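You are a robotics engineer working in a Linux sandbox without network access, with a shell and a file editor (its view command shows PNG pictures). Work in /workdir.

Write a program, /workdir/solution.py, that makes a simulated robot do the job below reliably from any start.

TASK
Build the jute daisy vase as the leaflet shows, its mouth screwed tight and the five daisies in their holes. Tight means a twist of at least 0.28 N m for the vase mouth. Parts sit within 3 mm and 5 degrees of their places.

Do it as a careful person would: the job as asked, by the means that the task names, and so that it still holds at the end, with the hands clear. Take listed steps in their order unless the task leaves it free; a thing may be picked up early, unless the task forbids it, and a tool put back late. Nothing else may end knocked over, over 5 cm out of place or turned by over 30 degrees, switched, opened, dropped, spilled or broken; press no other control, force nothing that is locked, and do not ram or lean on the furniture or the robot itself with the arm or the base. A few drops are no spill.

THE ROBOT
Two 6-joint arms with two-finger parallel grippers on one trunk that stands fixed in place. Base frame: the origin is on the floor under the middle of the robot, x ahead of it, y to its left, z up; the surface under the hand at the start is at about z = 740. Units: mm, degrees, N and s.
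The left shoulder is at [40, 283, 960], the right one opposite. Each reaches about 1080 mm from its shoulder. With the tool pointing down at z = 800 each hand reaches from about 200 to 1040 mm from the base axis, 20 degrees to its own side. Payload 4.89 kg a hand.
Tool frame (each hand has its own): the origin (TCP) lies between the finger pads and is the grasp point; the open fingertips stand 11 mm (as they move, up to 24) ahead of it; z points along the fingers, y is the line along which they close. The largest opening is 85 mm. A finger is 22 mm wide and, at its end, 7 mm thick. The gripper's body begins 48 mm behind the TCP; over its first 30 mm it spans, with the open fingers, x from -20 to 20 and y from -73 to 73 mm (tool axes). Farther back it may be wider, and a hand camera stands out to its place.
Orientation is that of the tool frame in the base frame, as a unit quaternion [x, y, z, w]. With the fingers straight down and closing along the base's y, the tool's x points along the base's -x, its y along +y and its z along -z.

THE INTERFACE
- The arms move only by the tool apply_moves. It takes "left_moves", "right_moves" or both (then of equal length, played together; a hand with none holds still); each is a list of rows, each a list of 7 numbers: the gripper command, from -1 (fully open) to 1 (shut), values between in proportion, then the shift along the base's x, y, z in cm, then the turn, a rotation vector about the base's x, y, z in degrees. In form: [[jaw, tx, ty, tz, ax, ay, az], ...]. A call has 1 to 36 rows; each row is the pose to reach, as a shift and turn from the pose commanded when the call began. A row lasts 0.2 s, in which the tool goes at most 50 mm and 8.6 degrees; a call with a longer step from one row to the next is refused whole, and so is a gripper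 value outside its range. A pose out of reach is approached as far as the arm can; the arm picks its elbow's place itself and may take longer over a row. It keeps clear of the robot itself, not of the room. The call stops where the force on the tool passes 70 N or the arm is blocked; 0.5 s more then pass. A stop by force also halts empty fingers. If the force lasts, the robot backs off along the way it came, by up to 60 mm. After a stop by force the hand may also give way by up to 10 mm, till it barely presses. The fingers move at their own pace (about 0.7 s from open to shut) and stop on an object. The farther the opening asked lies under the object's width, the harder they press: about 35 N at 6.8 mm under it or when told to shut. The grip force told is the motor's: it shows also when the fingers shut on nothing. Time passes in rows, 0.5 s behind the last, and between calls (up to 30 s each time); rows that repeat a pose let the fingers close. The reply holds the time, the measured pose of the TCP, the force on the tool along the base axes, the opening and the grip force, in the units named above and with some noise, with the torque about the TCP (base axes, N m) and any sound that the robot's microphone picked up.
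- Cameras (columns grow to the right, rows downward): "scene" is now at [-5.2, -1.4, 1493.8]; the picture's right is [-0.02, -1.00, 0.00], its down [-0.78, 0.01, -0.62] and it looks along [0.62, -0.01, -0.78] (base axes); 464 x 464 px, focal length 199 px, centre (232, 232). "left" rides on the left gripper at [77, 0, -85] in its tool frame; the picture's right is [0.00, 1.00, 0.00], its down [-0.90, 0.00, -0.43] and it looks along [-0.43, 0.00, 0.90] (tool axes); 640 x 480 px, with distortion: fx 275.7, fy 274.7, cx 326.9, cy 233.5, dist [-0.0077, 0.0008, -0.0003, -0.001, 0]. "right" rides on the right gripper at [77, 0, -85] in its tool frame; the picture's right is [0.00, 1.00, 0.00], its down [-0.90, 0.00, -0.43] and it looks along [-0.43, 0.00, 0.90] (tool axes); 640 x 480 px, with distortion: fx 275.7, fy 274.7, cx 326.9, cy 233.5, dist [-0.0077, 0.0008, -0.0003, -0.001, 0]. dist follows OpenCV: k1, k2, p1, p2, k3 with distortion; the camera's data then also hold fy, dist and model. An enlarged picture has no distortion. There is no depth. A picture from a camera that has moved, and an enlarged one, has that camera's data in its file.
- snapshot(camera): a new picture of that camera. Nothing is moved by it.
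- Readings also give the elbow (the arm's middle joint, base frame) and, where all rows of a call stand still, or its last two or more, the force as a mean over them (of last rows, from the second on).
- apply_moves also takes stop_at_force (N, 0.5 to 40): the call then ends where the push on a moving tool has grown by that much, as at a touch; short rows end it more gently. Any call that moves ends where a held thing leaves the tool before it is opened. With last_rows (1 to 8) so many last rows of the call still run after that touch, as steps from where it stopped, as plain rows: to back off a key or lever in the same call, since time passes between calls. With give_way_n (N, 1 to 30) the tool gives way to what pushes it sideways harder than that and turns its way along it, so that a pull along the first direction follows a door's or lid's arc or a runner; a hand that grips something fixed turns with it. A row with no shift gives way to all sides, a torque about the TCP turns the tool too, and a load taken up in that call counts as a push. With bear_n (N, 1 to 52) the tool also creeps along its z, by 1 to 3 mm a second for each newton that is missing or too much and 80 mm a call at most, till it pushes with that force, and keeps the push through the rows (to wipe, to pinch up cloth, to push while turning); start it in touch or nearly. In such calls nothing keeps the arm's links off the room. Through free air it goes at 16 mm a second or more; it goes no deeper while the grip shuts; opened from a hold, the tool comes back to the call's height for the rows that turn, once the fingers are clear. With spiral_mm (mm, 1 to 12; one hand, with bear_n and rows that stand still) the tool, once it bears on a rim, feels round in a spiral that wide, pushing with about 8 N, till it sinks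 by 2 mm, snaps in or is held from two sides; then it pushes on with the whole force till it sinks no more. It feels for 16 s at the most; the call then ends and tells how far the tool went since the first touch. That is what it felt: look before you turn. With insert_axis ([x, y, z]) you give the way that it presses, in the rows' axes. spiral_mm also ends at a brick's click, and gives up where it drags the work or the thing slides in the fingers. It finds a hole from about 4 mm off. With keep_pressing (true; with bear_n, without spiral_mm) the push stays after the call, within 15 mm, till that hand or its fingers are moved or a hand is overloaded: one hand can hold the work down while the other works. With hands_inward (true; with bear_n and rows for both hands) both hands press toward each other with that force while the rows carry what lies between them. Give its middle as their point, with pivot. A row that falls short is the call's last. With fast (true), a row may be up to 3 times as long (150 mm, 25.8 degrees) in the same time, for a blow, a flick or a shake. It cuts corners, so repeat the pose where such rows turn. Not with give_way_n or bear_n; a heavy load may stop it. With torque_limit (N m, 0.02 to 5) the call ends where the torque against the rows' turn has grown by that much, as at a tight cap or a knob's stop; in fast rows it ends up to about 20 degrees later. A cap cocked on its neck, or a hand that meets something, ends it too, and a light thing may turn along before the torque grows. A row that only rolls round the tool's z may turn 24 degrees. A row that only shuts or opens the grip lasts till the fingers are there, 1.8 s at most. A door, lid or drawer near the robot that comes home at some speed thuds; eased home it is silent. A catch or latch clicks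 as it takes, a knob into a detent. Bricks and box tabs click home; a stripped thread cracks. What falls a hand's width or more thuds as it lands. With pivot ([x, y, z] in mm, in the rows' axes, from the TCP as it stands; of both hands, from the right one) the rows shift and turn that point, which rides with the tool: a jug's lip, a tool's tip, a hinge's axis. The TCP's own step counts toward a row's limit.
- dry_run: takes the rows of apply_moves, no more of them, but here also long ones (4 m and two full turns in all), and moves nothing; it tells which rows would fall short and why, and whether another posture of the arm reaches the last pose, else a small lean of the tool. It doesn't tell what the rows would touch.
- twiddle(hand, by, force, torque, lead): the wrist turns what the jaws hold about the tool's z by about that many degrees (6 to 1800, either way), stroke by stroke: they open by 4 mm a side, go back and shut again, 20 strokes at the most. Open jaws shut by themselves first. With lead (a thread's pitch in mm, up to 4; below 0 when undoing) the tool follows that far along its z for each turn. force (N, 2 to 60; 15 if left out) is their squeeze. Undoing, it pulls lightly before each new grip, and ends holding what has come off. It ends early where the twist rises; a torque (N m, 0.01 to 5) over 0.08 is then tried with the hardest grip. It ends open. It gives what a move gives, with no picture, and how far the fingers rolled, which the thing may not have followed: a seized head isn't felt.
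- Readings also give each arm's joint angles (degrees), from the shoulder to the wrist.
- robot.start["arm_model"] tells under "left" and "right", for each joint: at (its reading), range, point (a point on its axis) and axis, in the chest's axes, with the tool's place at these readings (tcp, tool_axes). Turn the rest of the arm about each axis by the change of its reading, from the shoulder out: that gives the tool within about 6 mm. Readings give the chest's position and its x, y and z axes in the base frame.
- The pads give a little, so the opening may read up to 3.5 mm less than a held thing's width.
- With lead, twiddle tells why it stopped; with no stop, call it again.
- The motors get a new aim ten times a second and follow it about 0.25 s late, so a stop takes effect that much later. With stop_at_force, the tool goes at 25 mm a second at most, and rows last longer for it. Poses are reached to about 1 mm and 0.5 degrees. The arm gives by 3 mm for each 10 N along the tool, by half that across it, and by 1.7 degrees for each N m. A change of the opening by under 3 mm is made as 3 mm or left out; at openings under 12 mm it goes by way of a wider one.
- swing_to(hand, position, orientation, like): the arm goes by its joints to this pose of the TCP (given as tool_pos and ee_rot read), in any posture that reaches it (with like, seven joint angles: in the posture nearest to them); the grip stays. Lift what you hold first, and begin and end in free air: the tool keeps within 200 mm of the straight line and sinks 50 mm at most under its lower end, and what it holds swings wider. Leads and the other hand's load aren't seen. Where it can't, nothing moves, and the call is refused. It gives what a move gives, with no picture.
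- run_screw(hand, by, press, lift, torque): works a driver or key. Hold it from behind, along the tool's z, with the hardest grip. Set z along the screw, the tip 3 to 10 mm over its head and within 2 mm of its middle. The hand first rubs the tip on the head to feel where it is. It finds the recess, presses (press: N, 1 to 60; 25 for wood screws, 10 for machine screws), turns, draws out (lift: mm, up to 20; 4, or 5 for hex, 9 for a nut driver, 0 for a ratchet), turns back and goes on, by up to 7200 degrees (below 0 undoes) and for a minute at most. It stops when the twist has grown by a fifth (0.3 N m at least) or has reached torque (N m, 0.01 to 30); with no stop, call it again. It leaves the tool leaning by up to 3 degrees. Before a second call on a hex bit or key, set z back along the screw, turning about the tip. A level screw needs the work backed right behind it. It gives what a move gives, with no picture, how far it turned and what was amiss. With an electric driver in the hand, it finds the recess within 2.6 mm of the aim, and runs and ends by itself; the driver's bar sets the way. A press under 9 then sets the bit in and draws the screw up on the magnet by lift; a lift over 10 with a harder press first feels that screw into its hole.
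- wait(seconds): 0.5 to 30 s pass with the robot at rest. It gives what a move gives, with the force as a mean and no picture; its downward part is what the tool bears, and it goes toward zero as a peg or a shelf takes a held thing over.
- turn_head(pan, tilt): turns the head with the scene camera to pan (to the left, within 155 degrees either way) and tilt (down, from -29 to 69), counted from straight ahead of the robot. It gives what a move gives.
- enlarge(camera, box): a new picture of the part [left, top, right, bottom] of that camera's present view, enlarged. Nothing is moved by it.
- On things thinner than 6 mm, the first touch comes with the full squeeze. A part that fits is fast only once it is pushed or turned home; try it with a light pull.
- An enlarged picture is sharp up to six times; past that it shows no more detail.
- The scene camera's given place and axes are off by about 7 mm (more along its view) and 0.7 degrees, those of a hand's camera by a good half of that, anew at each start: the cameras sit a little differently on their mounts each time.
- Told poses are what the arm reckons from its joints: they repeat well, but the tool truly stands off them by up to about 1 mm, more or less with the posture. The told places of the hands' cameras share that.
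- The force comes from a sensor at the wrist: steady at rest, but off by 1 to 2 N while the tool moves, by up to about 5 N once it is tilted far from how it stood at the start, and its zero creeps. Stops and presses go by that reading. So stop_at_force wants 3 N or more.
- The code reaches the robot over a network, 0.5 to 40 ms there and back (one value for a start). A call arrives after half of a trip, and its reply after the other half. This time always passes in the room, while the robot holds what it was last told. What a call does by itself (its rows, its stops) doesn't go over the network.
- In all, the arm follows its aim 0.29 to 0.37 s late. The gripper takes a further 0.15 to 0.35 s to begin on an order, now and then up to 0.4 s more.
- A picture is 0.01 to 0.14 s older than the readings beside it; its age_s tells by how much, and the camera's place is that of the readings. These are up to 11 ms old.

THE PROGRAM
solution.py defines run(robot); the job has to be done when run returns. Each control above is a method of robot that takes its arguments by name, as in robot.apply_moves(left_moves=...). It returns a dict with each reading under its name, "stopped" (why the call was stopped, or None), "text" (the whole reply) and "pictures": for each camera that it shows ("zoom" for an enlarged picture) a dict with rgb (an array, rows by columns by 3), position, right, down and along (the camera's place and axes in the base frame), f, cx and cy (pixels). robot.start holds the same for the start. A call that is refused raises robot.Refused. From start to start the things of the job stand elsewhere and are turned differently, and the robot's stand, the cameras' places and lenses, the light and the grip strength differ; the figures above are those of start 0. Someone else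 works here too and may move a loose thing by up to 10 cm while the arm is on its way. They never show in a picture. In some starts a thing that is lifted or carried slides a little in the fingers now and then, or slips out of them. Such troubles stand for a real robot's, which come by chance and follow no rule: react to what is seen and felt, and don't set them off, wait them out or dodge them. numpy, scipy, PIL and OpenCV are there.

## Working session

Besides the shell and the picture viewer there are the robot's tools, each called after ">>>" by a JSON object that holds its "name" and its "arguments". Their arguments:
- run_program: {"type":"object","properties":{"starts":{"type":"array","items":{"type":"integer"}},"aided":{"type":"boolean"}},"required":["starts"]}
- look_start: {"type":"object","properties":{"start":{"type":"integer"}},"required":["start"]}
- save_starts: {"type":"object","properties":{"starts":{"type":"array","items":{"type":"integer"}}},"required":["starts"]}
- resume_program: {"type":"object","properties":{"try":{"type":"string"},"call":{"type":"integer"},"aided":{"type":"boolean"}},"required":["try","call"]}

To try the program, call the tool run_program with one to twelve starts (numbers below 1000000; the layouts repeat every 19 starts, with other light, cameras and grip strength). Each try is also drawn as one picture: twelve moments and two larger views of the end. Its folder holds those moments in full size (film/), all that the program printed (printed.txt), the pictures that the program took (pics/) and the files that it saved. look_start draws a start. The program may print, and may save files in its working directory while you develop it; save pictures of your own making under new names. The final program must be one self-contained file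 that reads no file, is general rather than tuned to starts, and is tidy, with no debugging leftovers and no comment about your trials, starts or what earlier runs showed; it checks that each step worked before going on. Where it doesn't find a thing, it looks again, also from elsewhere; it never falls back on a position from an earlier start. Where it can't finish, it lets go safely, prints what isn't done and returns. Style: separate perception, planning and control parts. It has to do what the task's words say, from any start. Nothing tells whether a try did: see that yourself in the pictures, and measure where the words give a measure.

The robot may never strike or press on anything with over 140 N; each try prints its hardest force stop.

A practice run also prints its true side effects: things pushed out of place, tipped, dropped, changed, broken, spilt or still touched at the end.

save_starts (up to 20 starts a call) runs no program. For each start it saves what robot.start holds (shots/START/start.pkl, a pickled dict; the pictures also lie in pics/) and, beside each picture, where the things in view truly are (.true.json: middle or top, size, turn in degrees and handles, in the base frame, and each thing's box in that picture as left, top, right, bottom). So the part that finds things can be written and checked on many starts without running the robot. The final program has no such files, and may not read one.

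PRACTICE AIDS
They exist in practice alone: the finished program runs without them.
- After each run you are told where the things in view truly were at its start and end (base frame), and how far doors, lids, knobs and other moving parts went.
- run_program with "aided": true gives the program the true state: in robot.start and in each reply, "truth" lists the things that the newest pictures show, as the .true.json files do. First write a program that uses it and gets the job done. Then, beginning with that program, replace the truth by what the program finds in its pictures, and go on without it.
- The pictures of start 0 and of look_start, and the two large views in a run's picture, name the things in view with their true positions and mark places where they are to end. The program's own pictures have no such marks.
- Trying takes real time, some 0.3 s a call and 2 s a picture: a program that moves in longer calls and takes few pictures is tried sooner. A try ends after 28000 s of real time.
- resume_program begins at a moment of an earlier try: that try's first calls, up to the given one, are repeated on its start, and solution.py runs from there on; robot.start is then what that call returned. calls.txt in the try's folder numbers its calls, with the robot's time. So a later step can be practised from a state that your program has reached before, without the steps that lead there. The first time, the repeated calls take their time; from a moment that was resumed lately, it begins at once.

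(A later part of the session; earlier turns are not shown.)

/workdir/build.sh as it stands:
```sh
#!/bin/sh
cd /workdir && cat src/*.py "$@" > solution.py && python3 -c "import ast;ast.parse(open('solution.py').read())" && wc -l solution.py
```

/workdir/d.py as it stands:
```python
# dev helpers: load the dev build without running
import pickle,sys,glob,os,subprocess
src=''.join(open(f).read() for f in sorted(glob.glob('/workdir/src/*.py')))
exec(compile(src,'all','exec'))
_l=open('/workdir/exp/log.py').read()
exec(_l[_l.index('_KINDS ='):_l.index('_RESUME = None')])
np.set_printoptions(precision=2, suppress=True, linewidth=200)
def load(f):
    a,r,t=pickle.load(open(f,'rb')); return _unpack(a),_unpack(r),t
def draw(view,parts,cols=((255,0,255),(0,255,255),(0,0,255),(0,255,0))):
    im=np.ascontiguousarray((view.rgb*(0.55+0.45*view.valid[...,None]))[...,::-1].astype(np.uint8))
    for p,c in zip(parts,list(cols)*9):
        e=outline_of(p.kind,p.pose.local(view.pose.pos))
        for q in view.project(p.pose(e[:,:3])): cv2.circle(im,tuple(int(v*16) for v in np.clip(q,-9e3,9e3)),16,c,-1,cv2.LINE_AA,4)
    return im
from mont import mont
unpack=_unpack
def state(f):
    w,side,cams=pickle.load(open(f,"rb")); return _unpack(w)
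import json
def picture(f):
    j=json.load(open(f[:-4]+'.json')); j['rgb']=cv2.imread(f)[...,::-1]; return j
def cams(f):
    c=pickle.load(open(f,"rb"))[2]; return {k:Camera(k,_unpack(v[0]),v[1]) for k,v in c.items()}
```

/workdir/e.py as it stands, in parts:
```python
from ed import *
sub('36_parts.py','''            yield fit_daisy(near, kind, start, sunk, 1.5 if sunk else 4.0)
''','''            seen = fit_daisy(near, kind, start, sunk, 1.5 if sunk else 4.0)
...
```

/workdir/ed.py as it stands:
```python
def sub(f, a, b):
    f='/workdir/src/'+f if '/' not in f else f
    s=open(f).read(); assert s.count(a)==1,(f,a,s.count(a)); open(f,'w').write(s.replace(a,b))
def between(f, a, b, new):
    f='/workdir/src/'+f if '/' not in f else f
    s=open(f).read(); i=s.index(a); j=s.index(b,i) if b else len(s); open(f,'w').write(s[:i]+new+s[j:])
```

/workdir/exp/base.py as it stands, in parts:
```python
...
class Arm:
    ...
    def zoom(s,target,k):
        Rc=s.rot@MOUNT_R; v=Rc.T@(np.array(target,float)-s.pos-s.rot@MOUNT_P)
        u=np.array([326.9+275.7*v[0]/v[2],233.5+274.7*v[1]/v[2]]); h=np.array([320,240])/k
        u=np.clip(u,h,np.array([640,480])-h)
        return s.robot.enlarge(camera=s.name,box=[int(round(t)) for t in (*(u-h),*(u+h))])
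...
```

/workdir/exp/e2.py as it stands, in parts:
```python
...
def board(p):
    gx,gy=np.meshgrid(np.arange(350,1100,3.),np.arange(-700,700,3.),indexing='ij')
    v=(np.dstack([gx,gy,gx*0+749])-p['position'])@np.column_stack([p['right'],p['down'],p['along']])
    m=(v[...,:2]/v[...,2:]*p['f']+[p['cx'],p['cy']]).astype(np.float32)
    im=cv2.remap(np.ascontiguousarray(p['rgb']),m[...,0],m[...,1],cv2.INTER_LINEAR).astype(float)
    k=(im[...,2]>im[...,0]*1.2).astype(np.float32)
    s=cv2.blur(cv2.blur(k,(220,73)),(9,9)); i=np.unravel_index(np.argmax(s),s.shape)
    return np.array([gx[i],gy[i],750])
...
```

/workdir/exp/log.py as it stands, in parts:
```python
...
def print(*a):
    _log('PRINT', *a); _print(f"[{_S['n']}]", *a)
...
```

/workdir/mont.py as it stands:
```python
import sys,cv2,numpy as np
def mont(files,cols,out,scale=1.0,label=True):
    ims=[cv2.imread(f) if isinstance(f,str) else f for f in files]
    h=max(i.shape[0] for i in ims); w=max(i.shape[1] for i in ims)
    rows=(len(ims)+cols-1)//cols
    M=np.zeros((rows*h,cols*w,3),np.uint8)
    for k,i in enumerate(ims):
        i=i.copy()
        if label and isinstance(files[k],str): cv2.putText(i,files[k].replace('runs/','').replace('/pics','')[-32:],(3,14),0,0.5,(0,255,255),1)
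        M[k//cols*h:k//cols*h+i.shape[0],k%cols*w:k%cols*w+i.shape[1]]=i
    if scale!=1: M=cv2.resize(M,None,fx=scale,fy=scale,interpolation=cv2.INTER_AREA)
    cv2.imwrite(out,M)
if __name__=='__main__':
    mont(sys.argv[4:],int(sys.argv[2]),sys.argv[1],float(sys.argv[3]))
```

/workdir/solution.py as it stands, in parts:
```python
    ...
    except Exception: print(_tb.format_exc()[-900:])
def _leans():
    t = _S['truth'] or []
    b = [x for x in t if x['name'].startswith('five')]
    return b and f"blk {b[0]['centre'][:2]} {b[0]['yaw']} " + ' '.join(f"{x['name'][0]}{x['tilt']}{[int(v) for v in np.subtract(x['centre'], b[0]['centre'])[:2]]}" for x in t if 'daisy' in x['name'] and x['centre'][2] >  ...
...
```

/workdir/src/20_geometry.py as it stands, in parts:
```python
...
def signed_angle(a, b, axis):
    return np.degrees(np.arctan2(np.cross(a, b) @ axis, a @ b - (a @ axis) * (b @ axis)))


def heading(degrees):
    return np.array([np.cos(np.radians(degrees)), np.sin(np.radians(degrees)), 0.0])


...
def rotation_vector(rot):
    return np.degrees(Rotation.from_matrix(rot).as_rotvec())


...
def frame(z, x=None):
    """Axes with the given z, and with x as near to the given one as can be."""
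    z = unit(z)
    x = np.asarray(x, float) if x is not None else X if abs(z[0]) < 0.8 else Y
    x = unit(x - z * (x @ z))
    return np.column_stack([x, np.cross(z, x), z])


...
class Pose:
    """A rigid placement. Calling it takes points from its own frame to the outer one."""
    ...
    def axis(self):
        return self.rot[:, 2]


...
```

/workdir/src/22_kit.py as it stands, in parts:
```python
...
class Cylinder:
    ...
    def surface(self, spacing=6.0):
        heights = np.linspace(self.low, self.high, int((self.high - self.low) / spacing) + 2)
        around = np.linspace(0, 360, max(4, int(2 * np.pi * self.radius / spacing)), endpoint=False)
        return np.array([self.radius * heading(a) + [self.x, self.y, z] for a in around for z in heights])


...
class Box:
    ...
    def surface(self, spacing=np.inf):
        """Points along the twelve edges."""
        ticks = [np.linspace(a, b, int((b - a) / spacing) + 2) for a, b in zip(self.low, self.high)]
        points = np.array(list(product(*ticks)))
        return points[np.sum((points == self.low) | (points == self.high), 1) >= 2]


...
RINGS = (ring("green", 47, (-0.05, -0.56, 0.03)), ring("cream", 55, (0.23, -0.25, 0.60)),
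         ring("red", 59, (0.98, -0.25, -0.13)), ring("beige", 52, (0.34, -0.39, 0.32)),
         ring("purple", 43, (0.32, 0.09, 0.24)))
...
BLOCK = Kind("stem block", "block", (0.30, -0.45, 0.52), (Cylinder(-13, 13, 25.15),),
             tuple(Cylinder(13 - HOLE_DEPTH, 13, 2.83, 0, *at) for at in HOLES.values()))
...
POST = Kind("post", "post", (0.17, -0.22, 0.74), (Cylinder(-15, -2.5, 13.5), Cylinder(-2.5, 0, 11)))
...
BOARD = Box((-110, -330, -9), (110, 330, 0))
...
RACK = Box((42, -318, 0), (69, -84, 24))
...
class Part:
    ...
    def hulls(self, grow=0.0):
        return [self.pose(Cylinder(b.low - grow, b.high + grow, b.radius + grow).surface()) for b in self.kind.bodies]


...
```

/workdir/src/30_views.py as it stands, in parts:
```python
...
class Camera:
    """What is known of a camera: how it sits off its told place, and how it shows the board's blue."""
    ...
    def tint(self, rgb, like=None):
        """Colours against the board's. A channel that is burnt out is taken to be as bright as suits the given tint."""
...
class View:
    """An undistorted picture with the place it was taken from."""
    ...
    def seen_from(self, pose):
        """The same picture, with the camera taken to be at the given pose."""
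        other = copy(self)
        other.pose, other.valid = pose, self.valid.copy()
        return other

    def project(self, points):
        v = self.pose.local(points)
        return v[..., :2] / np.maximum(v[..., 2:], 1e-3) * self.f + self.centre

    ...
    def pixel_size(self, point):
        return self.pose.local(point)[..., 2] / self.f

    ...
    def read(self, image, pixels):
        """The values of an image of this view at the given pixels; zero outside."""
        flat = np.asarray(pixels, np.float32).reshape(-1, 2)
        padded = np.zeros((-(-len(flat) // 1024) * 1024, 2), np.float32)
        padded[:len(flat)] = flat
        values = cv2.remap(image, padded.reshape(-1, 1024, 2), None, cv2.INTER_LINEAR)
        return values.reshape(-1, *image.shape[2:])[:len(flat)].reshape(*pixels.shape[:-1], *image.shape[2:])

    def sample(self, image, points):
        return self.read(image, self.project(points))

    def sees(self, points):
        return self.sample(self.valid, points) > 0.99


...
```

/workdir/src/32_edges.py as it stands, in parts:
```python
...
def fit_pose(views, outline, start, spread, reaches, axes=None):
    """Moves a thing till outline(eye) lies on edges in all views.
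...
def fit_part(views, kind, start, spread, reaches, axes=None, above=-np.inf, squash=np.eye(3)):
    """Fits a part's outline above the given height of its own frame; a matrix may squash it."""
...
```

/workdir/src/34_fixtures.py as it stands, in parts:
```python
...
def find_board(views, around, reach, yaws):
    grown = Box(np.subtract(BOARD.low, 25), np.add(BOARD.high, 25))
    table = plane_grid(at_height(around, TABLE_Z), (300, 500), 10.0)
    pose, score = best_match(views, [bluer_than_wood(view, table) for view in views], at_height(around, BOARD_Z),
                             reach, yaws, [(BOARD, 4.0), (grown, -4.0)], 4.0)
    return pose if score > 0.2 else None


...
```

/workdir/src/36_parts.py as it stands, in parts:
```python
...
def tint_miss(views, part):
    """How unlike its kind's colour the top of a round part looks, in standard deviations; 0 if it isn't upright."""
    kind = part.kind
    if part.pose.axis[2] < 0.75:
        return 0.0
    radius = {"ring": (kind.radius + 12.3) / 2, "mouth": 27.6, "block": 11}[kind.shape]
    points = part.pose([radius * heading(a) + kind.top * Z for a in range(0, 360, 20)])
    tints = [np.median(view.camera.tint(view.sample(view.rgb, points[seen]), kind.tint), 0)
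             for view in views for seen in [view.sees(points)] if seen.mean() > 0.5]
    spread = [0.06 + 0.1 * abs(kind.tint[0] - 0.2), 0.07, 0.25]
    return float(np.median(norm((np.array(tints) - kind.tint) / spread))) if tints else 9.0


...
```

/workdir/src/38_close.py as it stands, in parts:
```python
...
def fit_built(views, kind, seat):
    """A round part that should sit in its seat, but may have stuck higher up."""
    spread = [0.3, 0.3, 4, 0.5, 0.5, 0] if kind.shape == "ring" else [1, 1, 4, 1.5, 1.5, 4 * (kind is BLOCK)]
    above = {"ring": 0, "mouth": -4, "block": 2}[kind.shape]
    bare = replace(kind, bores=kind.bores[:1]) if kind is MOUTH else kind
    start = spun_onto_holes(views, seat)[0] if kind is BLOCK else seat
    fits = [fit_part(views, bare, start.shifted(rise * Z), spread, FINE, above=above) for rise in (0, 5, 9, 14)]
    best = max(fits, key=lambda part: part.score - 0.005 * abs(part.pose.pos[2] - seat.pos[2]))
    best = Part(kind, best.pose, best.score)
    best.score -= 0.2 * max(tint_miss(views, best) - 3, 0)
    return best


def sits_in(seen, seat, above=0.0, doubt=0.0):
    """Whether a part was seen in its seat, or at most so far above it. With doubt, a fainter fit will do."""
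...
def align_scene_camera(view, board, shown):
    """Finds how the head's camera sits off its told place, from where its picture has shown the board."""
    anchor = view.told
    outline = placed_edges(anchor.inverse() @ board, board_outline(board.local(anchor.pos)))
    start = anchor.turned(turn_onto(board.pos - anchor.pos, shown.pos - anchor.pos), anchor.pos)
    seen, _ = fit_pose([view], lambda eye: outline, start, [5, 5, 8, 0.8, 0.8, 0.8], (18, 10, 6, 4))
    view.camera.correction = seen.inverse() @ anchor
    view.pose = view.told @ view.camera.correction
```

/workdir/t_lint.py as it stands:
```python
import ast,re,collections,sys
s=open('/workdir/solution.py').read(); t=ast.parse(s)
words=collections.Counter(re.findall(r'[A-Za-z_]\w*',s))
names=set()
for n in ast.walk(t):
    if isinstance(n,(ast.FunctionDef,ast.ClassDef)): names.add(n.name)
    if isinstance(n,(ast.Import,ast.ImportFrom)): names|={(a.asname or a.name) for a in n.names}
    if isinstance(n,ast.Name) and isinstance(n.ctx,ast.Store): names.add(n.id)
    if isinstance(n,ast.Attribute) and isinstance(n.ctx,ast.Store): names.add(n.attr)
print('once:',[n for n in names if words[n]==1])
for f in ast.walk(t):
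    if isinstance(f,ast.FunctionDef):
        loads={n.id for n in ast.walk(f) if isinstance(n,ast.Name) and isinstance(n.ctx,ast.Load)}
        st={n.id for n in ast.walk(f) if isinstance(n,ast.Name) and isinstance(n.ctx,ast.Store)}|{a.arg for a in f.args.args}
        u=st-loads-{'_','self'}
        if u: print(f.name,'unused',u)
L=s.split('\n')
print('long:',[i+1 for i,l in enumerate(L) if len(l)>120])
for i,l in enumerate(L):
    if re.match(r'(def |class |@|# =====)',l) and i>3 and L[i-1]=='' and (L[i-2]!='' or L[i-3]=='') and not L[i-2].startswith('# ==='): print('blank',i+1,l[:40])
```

```bash
cd /workdir && export OMP_NUM_THREADS=1 && cp -r src src_046_straighten && cp src_045/*.py src/ && grep -c "bluer_than_wood" src/34_fixtures.py && python - <<'E'
s=open('/workdir/exp/log.py').read(); open('/workdir/exp/log.py','w').write(s[:s.index('def _leans')])
E
cat > t_321.py <<'E'
from d import *
ims=[]
for f in sorted(glob.glob('runs/046_start321/d2[45]*fit_built*')):
    a,r,t=load(f); print(f,r.score,tint_miss(a[0],r))
    for v in a[0]:
        pts=r.pose([11*heading(k)+13*Z for k in range(0,360,20)])
        rgb=v.sample(v.rgb,pts); print('  ',v.camera.name,np.median(rgb,0),np.median(v.camera.tint(rgb,BLOCK.tint),0),BLOCK.tint,np.exp(v.camera.blue)-4,v.sees(pts).mean())
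        ims.append(cv2.resize(draw(v,[r]),(400,400)))
cv2.imwrite('m1.png',np.hstack(ims))
E
python t_321.py
```

```text
2
runs/046_start321/d243_fit_built36.pkl 0.1600134826481176 5.103576303940972
   left [241.86 253.42 207.08] [-0.08 -0.45  0.61] (0.3, -0.45, 0.52) [117.73 132.72 146.93] 1.0
   scene [236.17 230.69 198.87] [ 0.06 -0.22  0.59] (0.3, -0.45, 0.52) [116.33 119.44 131.12] 0.8333333333333334
runs/046_start321/d250_fit_built37.pkl 0.16899633292379024 5.570657349525832
   left [254.81 254.78 245.02] [ 0.3  -0.45  0.9 ] (0.3, -0.45, 0.52) [117.73 132.72 146.93] 1.0
   left [237.56 252.05 223.89] [-0.18 -0.45  0.65] (0.3, -0.45, 0.52) [117.73 132.72 146.93] 1.0
   scene [237.3  234.42 218.57] [ 0.04 -0.16  0.62] (0.3, -0.45, 0.52) [116.33 119.44 131.12] 1.0
```

View /workdir/m1.png

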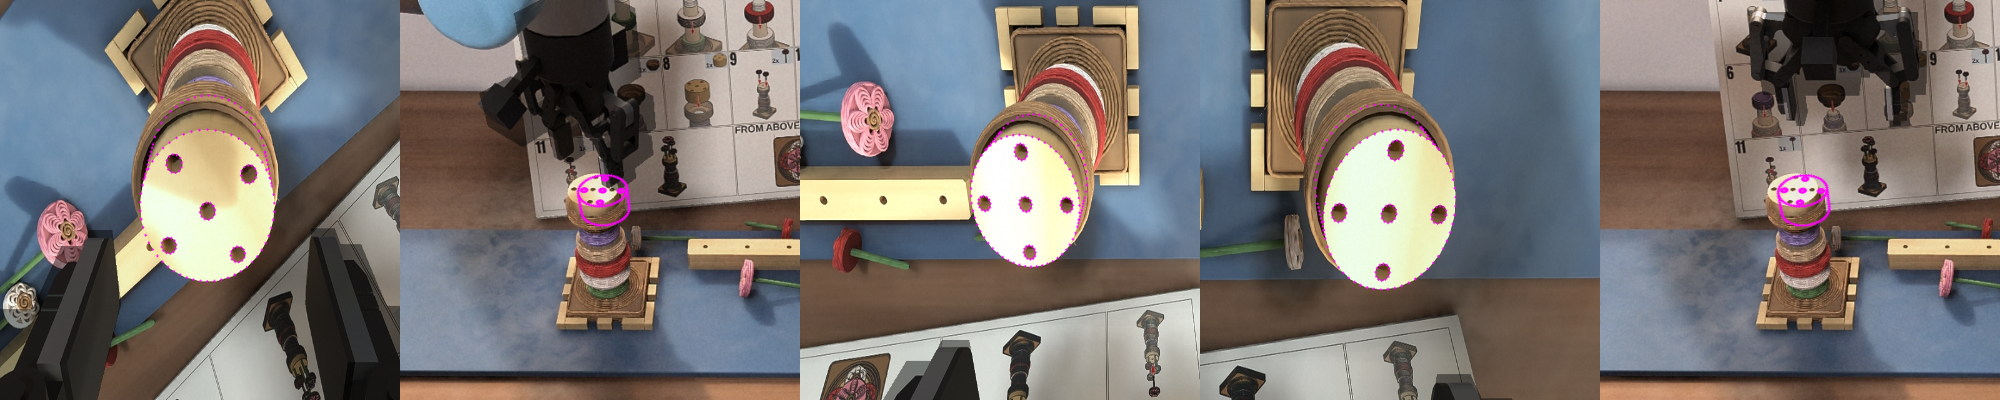

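```bash
cd /workdir && export OMP_NUM_THREADS=1 && for r in runs/046_start* runs/045_start*; do echo $(basename $r) $(grep "block_offset scene" $r/log.txt | head -3 | sed 's/.*scene//; s/(.*//' | tr -d '\n'); done; cat > t_scene.py <<'E'
from d import *
ims=[]
for run in sys.argv[1:]:
    s=sorted(glob.glob(f'runs/{run}/s*.pkl'))[0]; w=state(s); C=cams(s)
    f=sorted(glob.glob(f'runs/{run}/pics/*zoom.png'))[0]
    v=View(picture(f),C['scene']); print(run,C['scene'].correction.pos,rotation_vector(C['scene'].correction.rot))
    raw=View(picture(f),Camera('scene')); rough=find_board([raw],(700,0),(320,400),range(-30,31,5)); print('  rough',rough.pos-w.board.pos,signed_angle(X,rough.rot[:,0],Z))
    im=cv2.resize(v.rgb[...,::-1].astype(np.uint8),None,fx=2,fy=2,interpolation=cv2.INTER_CUBIC)
    for pts in (w.board(BOARD.surface(15)), w.post.hulls()[0], w.board(RACK.surface(15))):
        for q in (v.project(pts)+.5)*2-.5: cv2.circle(im,(int(q[0]*16),int(q[1]*16)),14,(0,255,255),-1,cv2.LINE_AA,4)
    ims.append(im[250:650])
cv2.imwrite('m1.png',np.vstack(ims))
E
python t_scene.py 046_start321 046_start322
```

```text
046_start315 [ 0.45 -0.18 0.45] [ 0.45 -0.2 0.44] [ 0.45 -0.22 0.44]
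046_start321
046_start322 [-0.37 -0.46 -0.51] [-0.35 -0.46 -0.49] [-0.35 -0.79 -0.52]
046_start323 [ 0.6 -0.9 0.57] [ 0.6 -0.91 0.57] [ 0.45 -1.05 0.39]
046_start324 [0.56 0.6 0.72] [0.55 0.43 0.68] [0.53 1.31 0.74]
046_start325 [-0.87 -0.75 -1.16] [-0.92 -0.72 -1.22] [-0.88 -0.69 -1.17]
046_start326 [0.56 1.2 0.48] [0.59 1.21 0.51] [0.59 0.65 0.55]
046_start327 [ 0.05 -1.03 -0.13] [-0. -1.01 -0.18] [ 0.07 -1.03 -0.11]
045_start301 [-0.9 -0.08 -0.91] [-0.86 -0.07 -0.87] [-0.91 -0.18 -0.92]
045_start308 [0.3 0.09 0.32] [0.31 0.18 0.34] [ 0.33 -0.67 0.21]
045_start311 [-0.67 -1.65 -0.8 ] [-0.67 -1.62 -0.81] [-0.73 -2.47 -0.88]
045_start312 [0.78 0.23 1.02] [0.8 0.18 1.03] [0.75 0.13 0.96]
045_start313 [ 0.39 -0.31 0.39] [ 0.41 -0.27 0.43] [ 0.31 -0.26 0.32]
045_start314 [-0.38 0.88 -0.36] [-0.37 0.95 -0.35] [-0.34 0.21 -0.38]
045_start315
045_start316 [-0.24 -0.98 -0.45] [-0.18 -0.95 -0.37] [-0.23 -0.05 -0.28]
045_start317 [-0.87 -0.04 -1.1 ] [-0.86 0.01 -1.09] [-0.89 0.54 -0.98]
045_start318 [-1.87 -0.03 -2.2 ] [-1.82 -0.04 -2.15] [-1.84 -0.45 -2.14]
045_start319 [-0.6 -0.15 -0.72] [-0.64 -0.14 -0.77] [-0.68 0.34 -0.77]
045_start320 [ 0.36 -0.57 0.36] [ 0.4 -0.61 0.4 ] [ 0.46 -0.57 0.46]
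046_start321 [ 1.34  0.83 -3.81] [-0.28  0.05 -0.05]
  rough [-13.86   5.37   0.  ] -5.0
046_start322 [2.38 0.46 1.76] [0.04 0.84 0.19]
  rough [-6.03 17.21  0.  ] 0.0
```

View /workdir/m1.png

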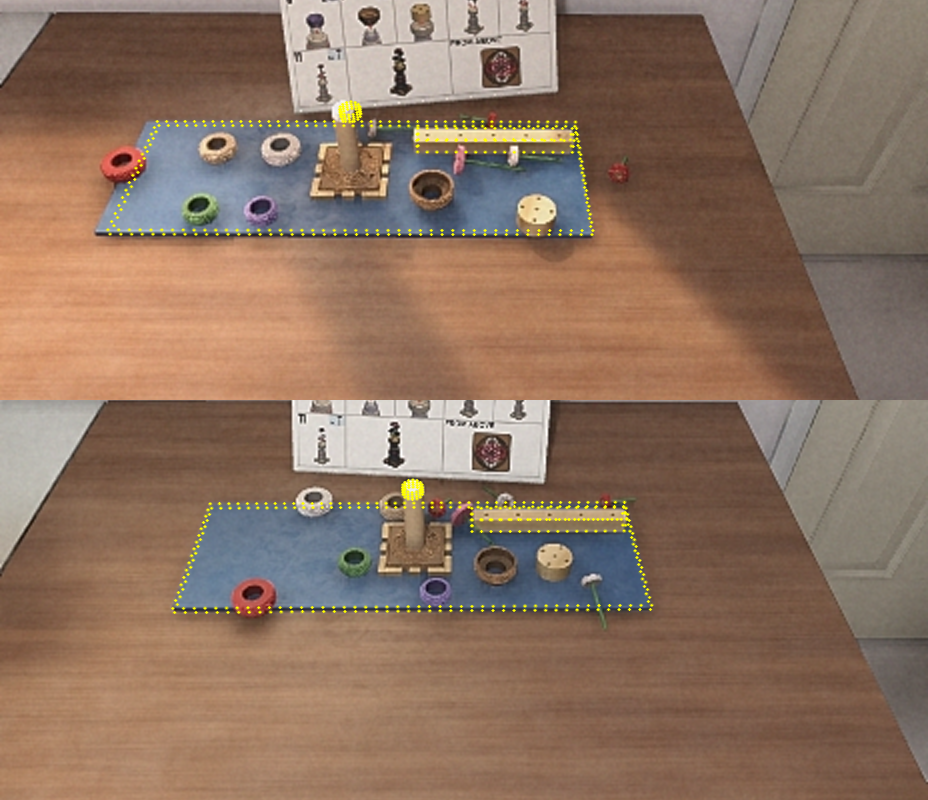

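```bash
cd /workdir && export OMP_NUM_THREADS=1 && for s in 321 322; do f=$(ls runs/046_start$s/pics/*zoom.json | head -1); echo $f; cat $f; echo; cat runs/046_start$s/pics/002_scene.json; echo; done; head -8 runs/046_start321/calls.txt; cat src/32_edges.py; python - <<'E'
from d import *
for run in ('046_start321','046_start322'):
    w=state(sorted(glob.glob(f'runs/{run}/s*.pkl'))[0]); print(w.board.pos,signed_angle(X,w.board.rot[:,0],Z),w.post.pose.pos)
E
```

```text
runs/046_start321/pics/005_zoom.json
{"position": [1.2, 0.2, 1503.4], "right": [0.0004, -1.0, 0.0001], "down": [-0.7059, -0.0003, -0.7083], "along": [0.7083, 0.0002, -0.7059], "f": 356.9, "cx": 233.0, "cy": 205.1, "age_s": 0.024}
{"position": [1.2, 0.1, 1503.4], "right": [0.0006, -1.0, 0.0], "down": [-0.7058, -0.0004, -0.7084], "along": [0.7084, 0.0004, -0.7058], "f": 179.2, "cx": 232.0, "cy": 232.0, "age_s": 0.036}
runs/046_start322/pics/006_zoom.json
{"position": [1.1, 0.1, 1503.3], "right": [0.0006, -1.0, 0.0001], "down": [-0.7066, -0.0005, -0.7076], "along": [0.7076, 0.0004, -0.7066], "f": 362.4, "cx": 232.8, "cy": 204.8, "age_s": 0.02}
{"position": [1.1, 0.0, 1503.3], "right": [0.0006, -1.0, 0.0], "down": [-0.7065, -0.0004, -0.7077], "along": [0.7077, 0.0004, -0.7065], "f": 233.5, "cx": 232.0, "cy": 232.0, "age_s": 0.028}
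1 1.2 s turn_head
2 1.2 s snapshot
3 3.3 s apply_moves
4 5.9 s apply_moves
5 6.0 s enlarge
6 9.7 s apply_moves
7 9.7 s enlarge
8 13.0 s apply_moves
# ======================================================================================
# Perception: fitting outlines to the edges in pictures
# ======================================================================================

# How the colour changes outward across an edge.
EITHER = np.zeros(3)
BRIGHTER = np.ones(3) / 3
LESS_GREEN = np.array([0.5, -1, 0.5])


def edge(points, along, outward, change):
    """Rows of a point, the edge's direction there, the direction across it, and its change of colour."""
    points = np.asarray(points, float)
    return np.hstack([points, *(np.broadcast_to(v, points.shape) for v in (along, outward, change))])


def placed_edges(pose, edges):
    return np.hstack([pose(edges[:, :3]), edges[:, 3:6] @ pose.rot.T, edges[:, 6:9] @ pose.rot.T, edges[:, 9:]])


def line_edge(start, end, outward, change, count=10):
    return edge(np.linspace(start, end, count), unit(np.subtract(end, start)), outward, change)


def circle_edge(cylinder, z, change=EITHER):
    count = int(np.clip(2.4 * cylinder.radius, 12, 56))
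    t = np.linspace(0, 2 * np.pi, count, endpoint=False)[:, None]
    outward = np.cos(t) * X + np.sin(t) * Y
    points = (cylinder.radius - cylinder.bevel) * outward + [cylinder.x, cylinder.y, z]
    return edge(points, np.cos(t) * Y - np.sin(t) * X, outward, change)


def side_edges(cylinder, eye, change):
    """The two straight lines of a cylinder's silhouette."""
    length, away = cylinder.high - cylinder.low, np.hypot(eye[0], eye[1])
    if away <= cylinder.radius or length < 4:
        return np.zeros((0, 12))
    facing, spread = np.degrees([np.arctan2(eye[1], eye[0]), np.arccos(cylinder.radius / away)])
    return np.vstack([line_edge(cylinder.radius * out + (cylinder.low + 3) * Z,
                                cylinder.radius * out + (cylinder.high - 3) * Z, out, change, int(length / 3))
                      for out in (heading(facing - spread), heading(facing + spread))])


def outline_of(kind, eye):
    """The edges of a part that show from a given place; both are in the part's frame."""
    rows = []
    for body in kind.bodies:
        if kind.shape == "daisy" and body is not kind.bodies[0]:
            across = unit(np.cross(Z, eye) + 1e-9)
            rows += [side_edges(body, eye, LESS_GREEN), edge([body.low * Z] * 4, across, -Z, LESS_GREEN)]
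        else:
            rows += [circle_edge(body, body.low), circle_edge(body, body.high), side_edges(body, eye, EITHER)]
    for bore in kind.bores:
        if kind.shape == "block":
            rows.append(circle_edge(bore, bore.high, BRIGHTER))
        else:
            rows += [circle_edge(bore, bore.high), circle_edge(bore, bore.low)][:1 + (kind.shape == "ring")]
    rows = np.vstack(rows)
    sight = rows[:, None, :3] + unit(eye - rows[:, :3])[:, None] * np.geomspace(1.5, 110, 22)[:, None]
    inside = np.any([replace(body, radius=body.radius - body.bevel).distance(sight) < -0.1 for body in kind.bodies], 0)
    for bore in kind.bores:
        inside &= bore.distance(sight) > 0.1
    return rows[~inside.any(1)]


def find_edges(view, edges, reach):
    """For each outline point: the pixel of the best edge within reach, the edge's direction and its strength."""
    points, change = edges[:, :3], edges[:, None, 9:]
    pixels = view.project(points)
    tangents = unit(view.project(points + 0.1 * edges[:, 3:6]) - pixels + 1e-12)
    normals = tangents[:, ::-1] * [1, -1]
    normals *= np.where(np.sum(normals * (view.project(points + 0.1 * edges[:, 6:9]) - pixels), 1) < 0, -1, 1)[:, None]
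    span = float(np.clip(reach / np.median(view.pixel_size(points)), 2, 60))
    steps = np.arange(-np.ceil(span) - 4, np.ceil(span) + 4.1, 0.5)
    lines = pixels[:, None] + normals[:, None] * steps[:, None]
    profile = view.read(view.rgb, lines + np.array([-1.3, 0, 1.3])[:, None, None, None] * tangents[:, None]).mean(0)
    slope = 2 * ndimage.gaussian_filter1d(profile, 2.2, axis=1, order=1)
    response = np.where(change.any(2), np.sum(slope * change, 2), np.sqrt(np.mean(slope ** 2, 2)))
    level = ndimage.uniform_filter1d(profile.mean(2), 13, axis=1) + 25
    peak = (response[:, 1:-1] >= response[:, :-2]) & (response[:, 1:-1] > response[:, 2:])
    merit = np.sqrt(np.maximum(response / level, 0))[:, 1:-1] * peak * np.exp(-(steps[1:-1] / span) ** 2)
    merit[:, np.abs(steps[1:-1]) > span] = 0
    rows, best = np.arange(len(points)), merit.argmax(1) + 1
    before, at, after = (response[rows, best + k] for k in (-1, 0, 1))
    offset = steps[best] + np.clip(0.25 * (after - before) / np.maximum(2 * at - before - after, 1e-6), -0.5, 0.5)
    visible = np.min([view.read(view.valid, pixels + k * normals) for k in (-3, 3)], 0) > 0.99
    strength = np.where(merit.max(1) > 0, at / level[rows, best], 0)
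    return pixels + normals * offset[:, None], tangents, np.where(visible, strength, np.nan)


def fit_pose(views, outline, start, spread, reaches, axes=None):
    """Moves a thing till outline(eye) lies on edges in all views.

    spread tells how far it may be off in three shifts and three turns about the given axes, else its own.
    Returns the pose and the share of the visible outline that has found an edge close by.
    """
    axes = start.rot if axes is None else axes
    pose, drift, support = start, np.zeros(6), 0.0
    scale_of = np.array(spread) * [1, 1, 1, *np.radians([1, 1, 1])]
    for reach in reaches:
        rows = [np.zeros((0, 9))]
        for view in views:
            edges = placed_edges(pose, outline(pose.local(view.pose.pos)))
            if len(edges) == 0:
                continue
            found, tangents, strength = find_edges(view, edges, reach)
            across, points = unit(np.cross(view.ray(found), view.ray(found + tangents))), edges[:, :3]
            miss = np.sum(across * (points - view.pose.pos), 1)
            rows.append(np.column_stack([across @ axes, np.cross(points - pose.pos, across) @ axes,
                                         miss, view.pixel_size(points), strength]))
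        rows = np.vstack(rows)
        total, rows = len(rows), rows[np.isfinite(rows[:, 8])]
        slopes, miss, size = rows[:, :6] * scale_of, rows[:, 6], rows[:, 7]
        trust, scale = np.clip(rows[:, 8] / 0.016 - 0.5, 0, 1), np.maximum(0.25 * reach, 0.7 * size)
        step = np.zeros(6)
        for _ in range(5):
            weight = trust / (1 + ((miss + slopes @ step) / scale) ** 2) ** 1.5 / scale ** 2
            stiffness = slopes.T @ (slopes * weight[:, None]) + np.eye(6)
            step = -np.linalg.solve(stiffness, slopes.T @ (miss * weight) + drift)
        drift, move = drift + step, step * scale_of
        pose = Pose(pose.pos + axes @ move[:3], cv2.Rodrigues(axes @ move[3:])[0] @ pose.rot)
        close = np.abs(miss + slopes @ step) < np.maximum(0.45, 0.9 * size)
        support = np.sum(trust * close) / max(len(rows), 0.3 * total, 1)
    return pose, support


def fit_part(views, kind, start, spread, reaches, axes=None, above=-np.inf, squash=np.eye(3)):
    """Fits a part's outline above the given height of its own frame; a matrix may squash it."""
    def outline(eye):
        rows = outline_of(kind, np.linalg.solve(squash, eye))
        return np.hstack([rows[:, :3] @ squash, rows[:, 3:6] @ squash, rows[:, 6:]])[rows[:, 2] > above]

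    return Part(kind, *fit_pose(views, outline, start, spread, reaches, axes))


def refine_by_fingers(camera, views):
    """Improves a hand camera's place with the outline of the open finger pads in its own pictures."""
    half, ahead = MAX_GAP / 2 + 0.1, tip_ahead(MAX_GAP)
    pads = np.vstack([part for s in (1, -1) for part in (
        line_edge([-11, s * half, -18], [-11, s * half, ahead - 6], -X, BRIGHTER),
        line_edge([-6, s * half, ahead], [5, s * half, ahead], Z, BRIGHTER),
        line_edge([9.7, s * (half + 0.7), ahead - 1.5], [9.7, s * (half + 5), ahead - 1.5], Z, BRIGHTER))])
    mount = MOUNT @ camera.correction
    bare = [view.seen_from(mount) for view in views]
    for view in bare:
        view.valid[:] = 1
    fits = [fit_pose(bare, lambda eye: pads, Pose(z * Z), [0.3, 0.3, 3, 0, 0, 0], (4, 2, 1, 0.6))
            for z in range(-16, 17, 4)]
    seen, support = max(fits, key=lambda fit: fit[1])
    if support > 0.5:
        camera.correction = MOUNT.inverse() @ mount.shifted(-seen.pos)


[724.91 155.28 749.  ] -0.020893780225942175 [725.08 154.69 875.  ]
[775.03  55.79 749.  ] 0.22423711616880565 [775.48  55.9  875.  ]
```

```bash
cd /workdir && export OMP_NUM_THREADS=1 && python - <<'E'
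from ed import *
sub('38_close.py','''    seen, _ = fit_pose([view], lambda eye: outline, start, [5, 5, 8, 0.8, 0.8, 0.8], (18, 10, 6, 4))
''','''    fits = [fit_pose([view], lambda eye: outline, start @ Pose([x, 0, z]), [5, 5, 8, 0.8, 0.8, 0.8], (18, 10, 6, 4))
            for x, z in product((0, -10, 10), (0, -15, 15, -30, 30, -45, 45))]
    seen = max(fits, key=lambda fit: fit[1])[0]
''')
E
cat > t_scene2.py <<'E'
from d import *
import d
_f=fit_pose; L=[]
def fp(*a):
    r=_f(*a); L.append(r); return r
d.fit_pose=fp
for run in sorted(glob.glob('runs/04[56]_start*')):
    S=sorted(glob.glob(f'{run}/s*.pkl'))
    if not S: continue
    w=state(S[0]); old=cams(S[0])['scene'].correction
    f=sorted(glob.glob(f'{run}/pics/*zoom.png'))[0]
    v=View(picture(f),Camera('scene')); rough=find_board([v],(700,0),(320,400),range(-30,31,5)); L.clear()
    p=w.post.pose.pos; a=v.seen_from(v.told@old).project(p)
    t=time.time(); align_scene_camera(v,w.board,rough); c=v.camera.correction
    post=fit_part([v],POST,w.post.pose,[3,3,0,0,0,0],(6,4,3,2),frame(p-v.pose.pos,Z))
    print(run[5:],'old z %.0f new z %.0f'%(old.pos[2],c.pos[2]),'moved',(v.project(p)-a)*v.pixel_size(p),'first %.2f best %.2f'%(L[0][1],max(x[1] for x in L[:21])),'post',post.pose.pos-p,'%.1fs'%(time.time()-t))
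E
python t_scene2.py
```

```text
Traceback (most recent call last):
  File "/workdir/t_scene2.py", line 14, in <module>
    t=time.time(); align_scene_camera(v,w.board,rough); c=v.camera.correction
      ^^^^
NameError: name 'time' is not defined. Did you forget to import 'time'?
```

```bash
cd /workdir && export OMP_NUM_THREADS=1 && echo "import time" >> d.py && python t_scene2.py
```

```text
045_start301 old z 1 new z 1 moved [-1.34  0.16] first 0.91 best 0.93 post [-0.09 -1.77 -0.12] 0.1s
045_start308 old z 5 new z 7 moved [-0.57  0.45] first 0.91 best 0.93 post [0.54 1.03 0.72] 0.1s
045_start311 old z 3 new z 4 moved [-1.32  0.18] first 0.84 best 0.84 post [-0.19 -1.94 -0.26] 0.1s
045_start312 old z -17 new z -16 moved [-1.1 -0. ] first 0.83 best 0.84 post [-0.14 -1.02 -0.36] 0.1s
045_start313 old z -8 new z -9 moved [ 0.15 -0.13] first 0.85 best 0.86 post [0.46 0.11 0.5 ] 0.1s
045_start314 old z 2 new z 2 moved [-1.08 -0.07] first 0.82 best 0.83 post [-1.03 -0.56 -1.25] 0.1s
045_start316 old z -2 new z 0 moved [-0.37  0.2 ] first 0.86 best 0.87 post [-0.38 -0.68 -0.55] 0.1s
045_start317 old z -1 new z -0 moved [0.88 0.13] first 0.89 best 0.89 post [-0.74  0.89 -0.7 ] 0.1s
045_start318 old z 2 new z 3 moved [0.16 0.17] first 0.75 best 0.76 post [-0.54 -0.19 -0.61] 0.1s
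045_start319 old z 11 new z 11 moved [1.13 0.06] first 0.88 best 0.88 post [-0.38  1.55 -0.32] 0.1s
045_start320 old z -5 new z -4 moved [-1.3   0.02] first 0.90 best 0.91 post [ 0.22 -0.18  0.22] 0.1s
046_start315 old z 8 new z 7 moved [ 0.09 -0.18] first 0.76 best 0.78 post [0.16 0.28 0.18] 0.1s
046_start321 old z -4 new z 27 moved [-10.    -0.78] first 0.79 best 0.89 post [-0.19  0.56 -0.07] 0.1s
046_start322 old z 2 new z 4 moved [-0.2   0.21] first 0.82 best 0.83 post [-0.3  -0.51 -0.42] 0.1s
046_start323 old z -1 new z 1 moved [-1.34  0.18] first 0.90 best 0.91 post [ 0.12 -0.64  0.07] 0.1s
046_start324 old z -1 new z -2 moved [ 0.1  -0.11] first 0.81 best 0.81 post [ 0.38 -0.01  0.44] 0.1s
046_start325 old z -2 new z -0 moved [-0.18  0.14] first 0.76 best 0.76 post [-0.16 -1.08 -0.29] 0.1s
046_start326 old z -14 new z -14 moved [0. 0.] first 0.90 best 0.90 post [0.94 0.29 0.91] 0.1s
046_start327 old z -5 new z -7 moved [ 0.38 -0.3 ] first 0.93 best 0.93 post [-0.24 -0.38 -0.31] 0.1s
```

```bash
cd /workdir && export OMP_NUM_THREADS=1 && python - <<'E'
from ed import *
between('38_close.py','    fits = [fit_pose([view], lambda eye: outline, start @','    view.camera.correction = seen','''
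    def fit_from(pose):
        return fit_pose([view], lambda eye: outline, pose, [5, 5, 8, 0.8, 0.8, 0.8], (18, 10, 6, 4))

    fits = [fit_from(start @ Pose([x, 0, z])) for x, z in product((-10, 0, 10), range(-45, 46, 15))]
    seen, _ = fit_from(max(fits, key=lambda fit: fit[1])[0])
''')
E
tail -22 src/38_close.py; python t_scene2.py | cut -d' ' -f1,5-7,14- | sed 's/first.*best//' ; cat > t_clip.py <<'E'
from d import *
import d
TH=[248]
def tint(self,rgb,like=None):
    level=np.log(rgb+4)-self.blue
    if like is not None:
        balance=np.array([like[0],0,like[1]]); level=np.where(rgb>TH[0],(level-balance).max(-1,keepdims=True)+balance,level)
    return np.stack([level[...,0]-level[...,1],level[...,2]-level[...,1],level.mean(-1)],-1)
Camera.tint=tint
R={}; ceil=[]
for f in sorted(glob.glob('runs/04[256]_start*/d*refit*')+glob.glob('runs/04[256]_start*/d*fit_built*')):
    a,r,t=load(f)
    if r.kind.shape=='daisy' or r.pose.axis[2]<.75: continue
    if 'start321' in f and int(f.split('/d')[1][:3])>255: continue
    row=[]
    for th in (248,225,205):
        TH[0]=th; row.append(tint_miss(a[0],r))
        row.append(min(tint_miss(a[0],Part(k,r.pose)) for k in RINGS if k is not r.kind) if r.kind in RINGS else 9)
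    R.setdefault((r.kind.name,'refit' in f),[]).append(row)
    for v in a[0]:
        m=np.percentile(cv2.blur(v.rgb,(5,5)).reshape(-1,3),99.7,0)
        if m.max()>250: ceil.append(m)
for k,v in sorted(R.items()):
    v=np.array(v); print(k,len(v),'own max',v[:,0::2].max(0),'p90',np.percentile(v[:,0::2],90,0),'other min',v[:,1::2].min(0))
E
python t_clip.py
```

```text
    top = at_height(world.post.pose.pos, world.vase_top())
    leans = [np.eye(3)] + [turn(heading(yaw), 14) for yaw in range(0, 360, 90)]
    starts = [Pose(top + (rise - kind.bottom) * Z, lean) for rise in (-12, -6, 0) for lean in leans]
    fits = [fit_closely(views, kind, start) for start in starts]
    return best_of((fit for fit in fits if fit.pose.axis[2] > 0), Part(kind, Pose(top)))


def align_scene_camera(view, board, shown):
    """Finds how the head's camera sits off its told place, from where its picture has shown the board."""
    anchor = view.told
    outline = placed_edges(anchor.inverse() @ board, board_outline(board.local(anchor.pos)))
    start = anchor.turned(turn_onto(board.pos - anchor.pos, shown.pos - anchor.pos), anchor.pos)

    def fit_from(pose):
        return fit_pose([view], lambda eye: outline, pose, [5, 5, 8, 0.8, 0.8, 0.8], (18, 10, 6, 4))

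    fits = [fit_from(start @ Pose([x, 0, z])) for x, z in product((-10, 0, 10), range(-45, 46, 15))]
    seen, _ = fit_from(max(fits, key=lambda fit: fit[1])[0])
    view.camera.correction = seen.inverse() @ anchor
    view.pose = view.told @ view.camera.correction


045_start301 new z 1 best 0.93 post [ 0.06 -1.56  0.02] 0.1s
045_start308 new z 6 best 0.93 post [0.51 0.84 0.66] 0.1s
045_start311 new z 3 0.67 best 0.84 post [-0.12 -1.64 -0.17] 0.1s
045_start312 new z -16 0.64 best 0.84 post [-0.13 -1.19 -0.38] 0.1s
045_start313 new z -8 best 0.86 post [0.49 0.13 0.54] 0.1s
045_start314 new z 3 best 0.83 post [-0.96 -0.73 -1.19] 0.1s
045_start316 new z -1 best 0.87 post [-0.38 -0.59 -0.53] 0.1s
045_start317 new z -2 0.89 post [-0.66  0.55 -0.68] 0.1s
045_start318 new z 2 0.58 best 0.76 post [-0.5  -0.46 -0.55] 0.1s
045_start319 new z 11 0.88 post [-0.36  1.14 -0.32] 0.1s
045_start320 new z -4 best 0.91 post [ 0.37 -0.06  0.36] 0.1s
046_start315 new z 9 0.78 post [ 0.3  -0.89  0.21] 0.1s
046_start321 new z 26 best 0.89 post [-0.15  0.49 -0.04] 0.1s
046_start322 new z 2 0.59 best 0.83 post [-0.32 -0.8  -0.47] 0.1s
046_start323 new z 1 0.66 best 0.91 post [ 0.15 -0.71  0.08] 0.1s
046_start324 new z -1 best 0.81 post [ 0.43 -0.09  0.49] 0.1s
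046_start325 new z -2 best 0.76 post [-0.18 -1.09 -0.32] 0.1s
046_start326 new z -15 0.90 post [ 0.88 -0.89  0.93] 0.1s
046_start327 new z -6 best 0.93 post [-0.16 -0.54 -0.24] 0.1s
('beige ring', False) 31 own max [2.31 2.31 2.26] p90 [2.12 2.12 2.07] other min [2. 2. 2.]
('beige ring', True) 33 own max [1.73 1.18 1.26] p90 [1.14 1.09 1.1 ] other min [1.4  1.4  1.38]
('cream ring', False) 31 own max [2.47 2.4  1.88] p90 [1.84 1.77 1.38] other min [2.7  2.34 1.38]
('cream ring', True) 33 own max [2.04 1.39 0.9 ] p90 [1.17 0.92 0.82] other min [2.66 1.52 1.27]
('green ring', False) 31 own max [2.61 2.61 2.61] p90 [2.2 2.2 2.2] other min [5. 5. 5.]
('green ring', True) 34 own max [1.54 1.54 1.54] p90 [1.3  1.28 1.26] other min [5.43 5.43 3.28]
('purple ring', False) 31 own max [2.92 2.9  2.9 ] p90 [2.41 2.41 2.41] other min [5.52 5.52 5.52]
('purple ring', True) 31 own max [1.78 1.78 1.78] p90 [1.34 1.34 1.34] other min [4.62 4.62 4.62]
('red ring', False) 32 own max [5.18 4.72 3.25] p90 [2.05 2.05 1.97] other min [1.31 0.96 1.  ]
('red ring', True) 33 own max [1.47 1.47 1.46] p90 [1.27 1.23 1.22] other min [7.28 7.28 7.28]
('stem block', False) 33 own max [5.57 3.25 3.25] p90 [2.71 1.79 1.49] other min [9. 9. 9.]
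('stem block', True) 34 own max [1.74 1.31 1.11] p90 [1.41 1.11 0.97] other min [9. 9. 9.]
('vase mouth', False) 31 own max [2.46 2.4  2.17] p90 [1.51 1.51 1.51] other min [9. 9. 9.]
('vase mouth', True) 31 own max [1.36 1.36 1.36] p90 [0.96 0.96 0.96] other min [9. 9. 9.]
```

```bash
cd /workdir && export OMP_NUM_THREADS=1 && python - <<'E'
from ed import *
between('30_views.py','    def tint(self','        return np.stack([level','''    def tint(self, rgb, like=None, ceiling=248):
        """Colours against the board's. A channel over the ceiling may be burnt out: it is raised to suit a tint."""
        level = np.log(rgb + 4) - self.blue
        if like is not None:
            balance = np.array([like[0], 0, like[1]])
            level = np.where(rgb > ceiling, (level - balance).max(-1, keepdims=True) + balance, level)
''')
sub('36_parts.py','points[seen]), kind.tint), 0)','points[seen]), kind.tint, 218), 0)')
sub('38_close.py','''    best = Part(kind, best.pose, best.score)
    best.score -= 0.2 * max(tint_miss(views, best) - 3, 0)
    return best
''','''    off_colour = max(tint_miss(views, best) - 3, 0) if kind.shape == "ring" else 0    # the ring under it may pass for it
    return Part(kind, best.pose, best.score - 0.2 * off_colour)
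''')
E
python t_lint.py; cat > t_fb.py <<'E'
from d import *
for f in sorted(glob.glob('runs/04[23456]_start*/d*fit_built*')):
    a,r,t=load(f)
    if r.kind in RINGS and r.score>0.62: continue
    n=fit_built(*a)
    if n.score<0.62 or abs(n.score-r.score)>.05: print(f[5:],r.kind.name,'%.2f -> %.2f'%(r.score,n.score),sits_in(n,a[2]),n.pose.pos-a[2].pos,'tint %.1f'%tint_miss(a[0],n))
E
python t_fb.py
```

```text
once: ['__call__', '_os', '__getattr__', '__matmul__']
long: [2367, 2369, 2388, 2394, 2423, 2427, 2441, 2451]
042_start158/d123_fit_built21.pkl beige ring 0.61 -> 0.61 True [0.52 0.53 3.1 ] tint 1.1
042_start167/d174_fit_built29.pkl purple ring 0.59 -> 0.59 True [ 0.37 -0.31 -0.21] tint 1.2
043_start14/d068_fit_built9.pkl cream ring 0.35 -> 0.34 False [-0.2  -0.1  13.76] tint 3.1
043_start14/d100_fit_built15.pkl red ring 0.20 -> 0.19 False [-0.06  0.21  0.9 ] tint 3.1
043_start164/d188_fit_built31.pkl purple ring 0.62 -> 0.62 True [-0.39 -0.02  3.45] tint 0.8
043_start27/d073_fit_built11.pkl cream ring 0.56 -> 0.56 True [ 0.11 -0.18 -0.14] tint 1.1
044_start302/d241_fit_built36.pkl stem block 0.62 -> 0.62 True [-0.86  0.2   1.82] tint 0.9
045_start311/d174_fit_built29.pkl purple ring 0.60 -> 0.60 True [-0.34 -0.17 -1.42] tint 2.6
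045_start314/d254_fit_built37.pkl stem block 0.19 -> 0.24 False [-0.39  0.47 -0.21] tint 3.2
045_start318/d124_fit_built21.pkl beige ring 0.58 -> 0.58 True [-0.    0.26  1.89] tint 0.9
046_start321/d099_fit_built16.pkl red ring 0.61 -> 0.61 True [0.31 0.19 0.47] tint 1.9
046_start321/d243_fit_built36.pkl stem block 0.16 -> 0.58 True [ 1.5   1.25 -0.46] tint 1.0
046_start321/d250_fit_built37.pkl stem block 0.17 -> 0.68 True [ 1.23  1.11 -0.41] tint 1.5
046_start323/d240_fit_built34.pkl vase mouth 0.62 -> 0.62 True [-0.29  0.11  0.56] tint 0.8
046_start325/d093_fit_built14.pkl red ring -0.18 -> 0.25 False [-0.02  0.21 -3.62] tint 2.8
```

```bash
cd /workdir; ./build.sh && python t_lint.py && ./build.sh exp/log.py; du -sh runs; rm -rf runs/03[0-9]_start*/d*.pkl; df -h /workdir | tail -1
```

```text
2311 solution.py
once: ['__call__', '__matmul__']
long: [1178]
2412 solution.py
13G	runs
/dev/vda        252G   11G   71G  14% /
```

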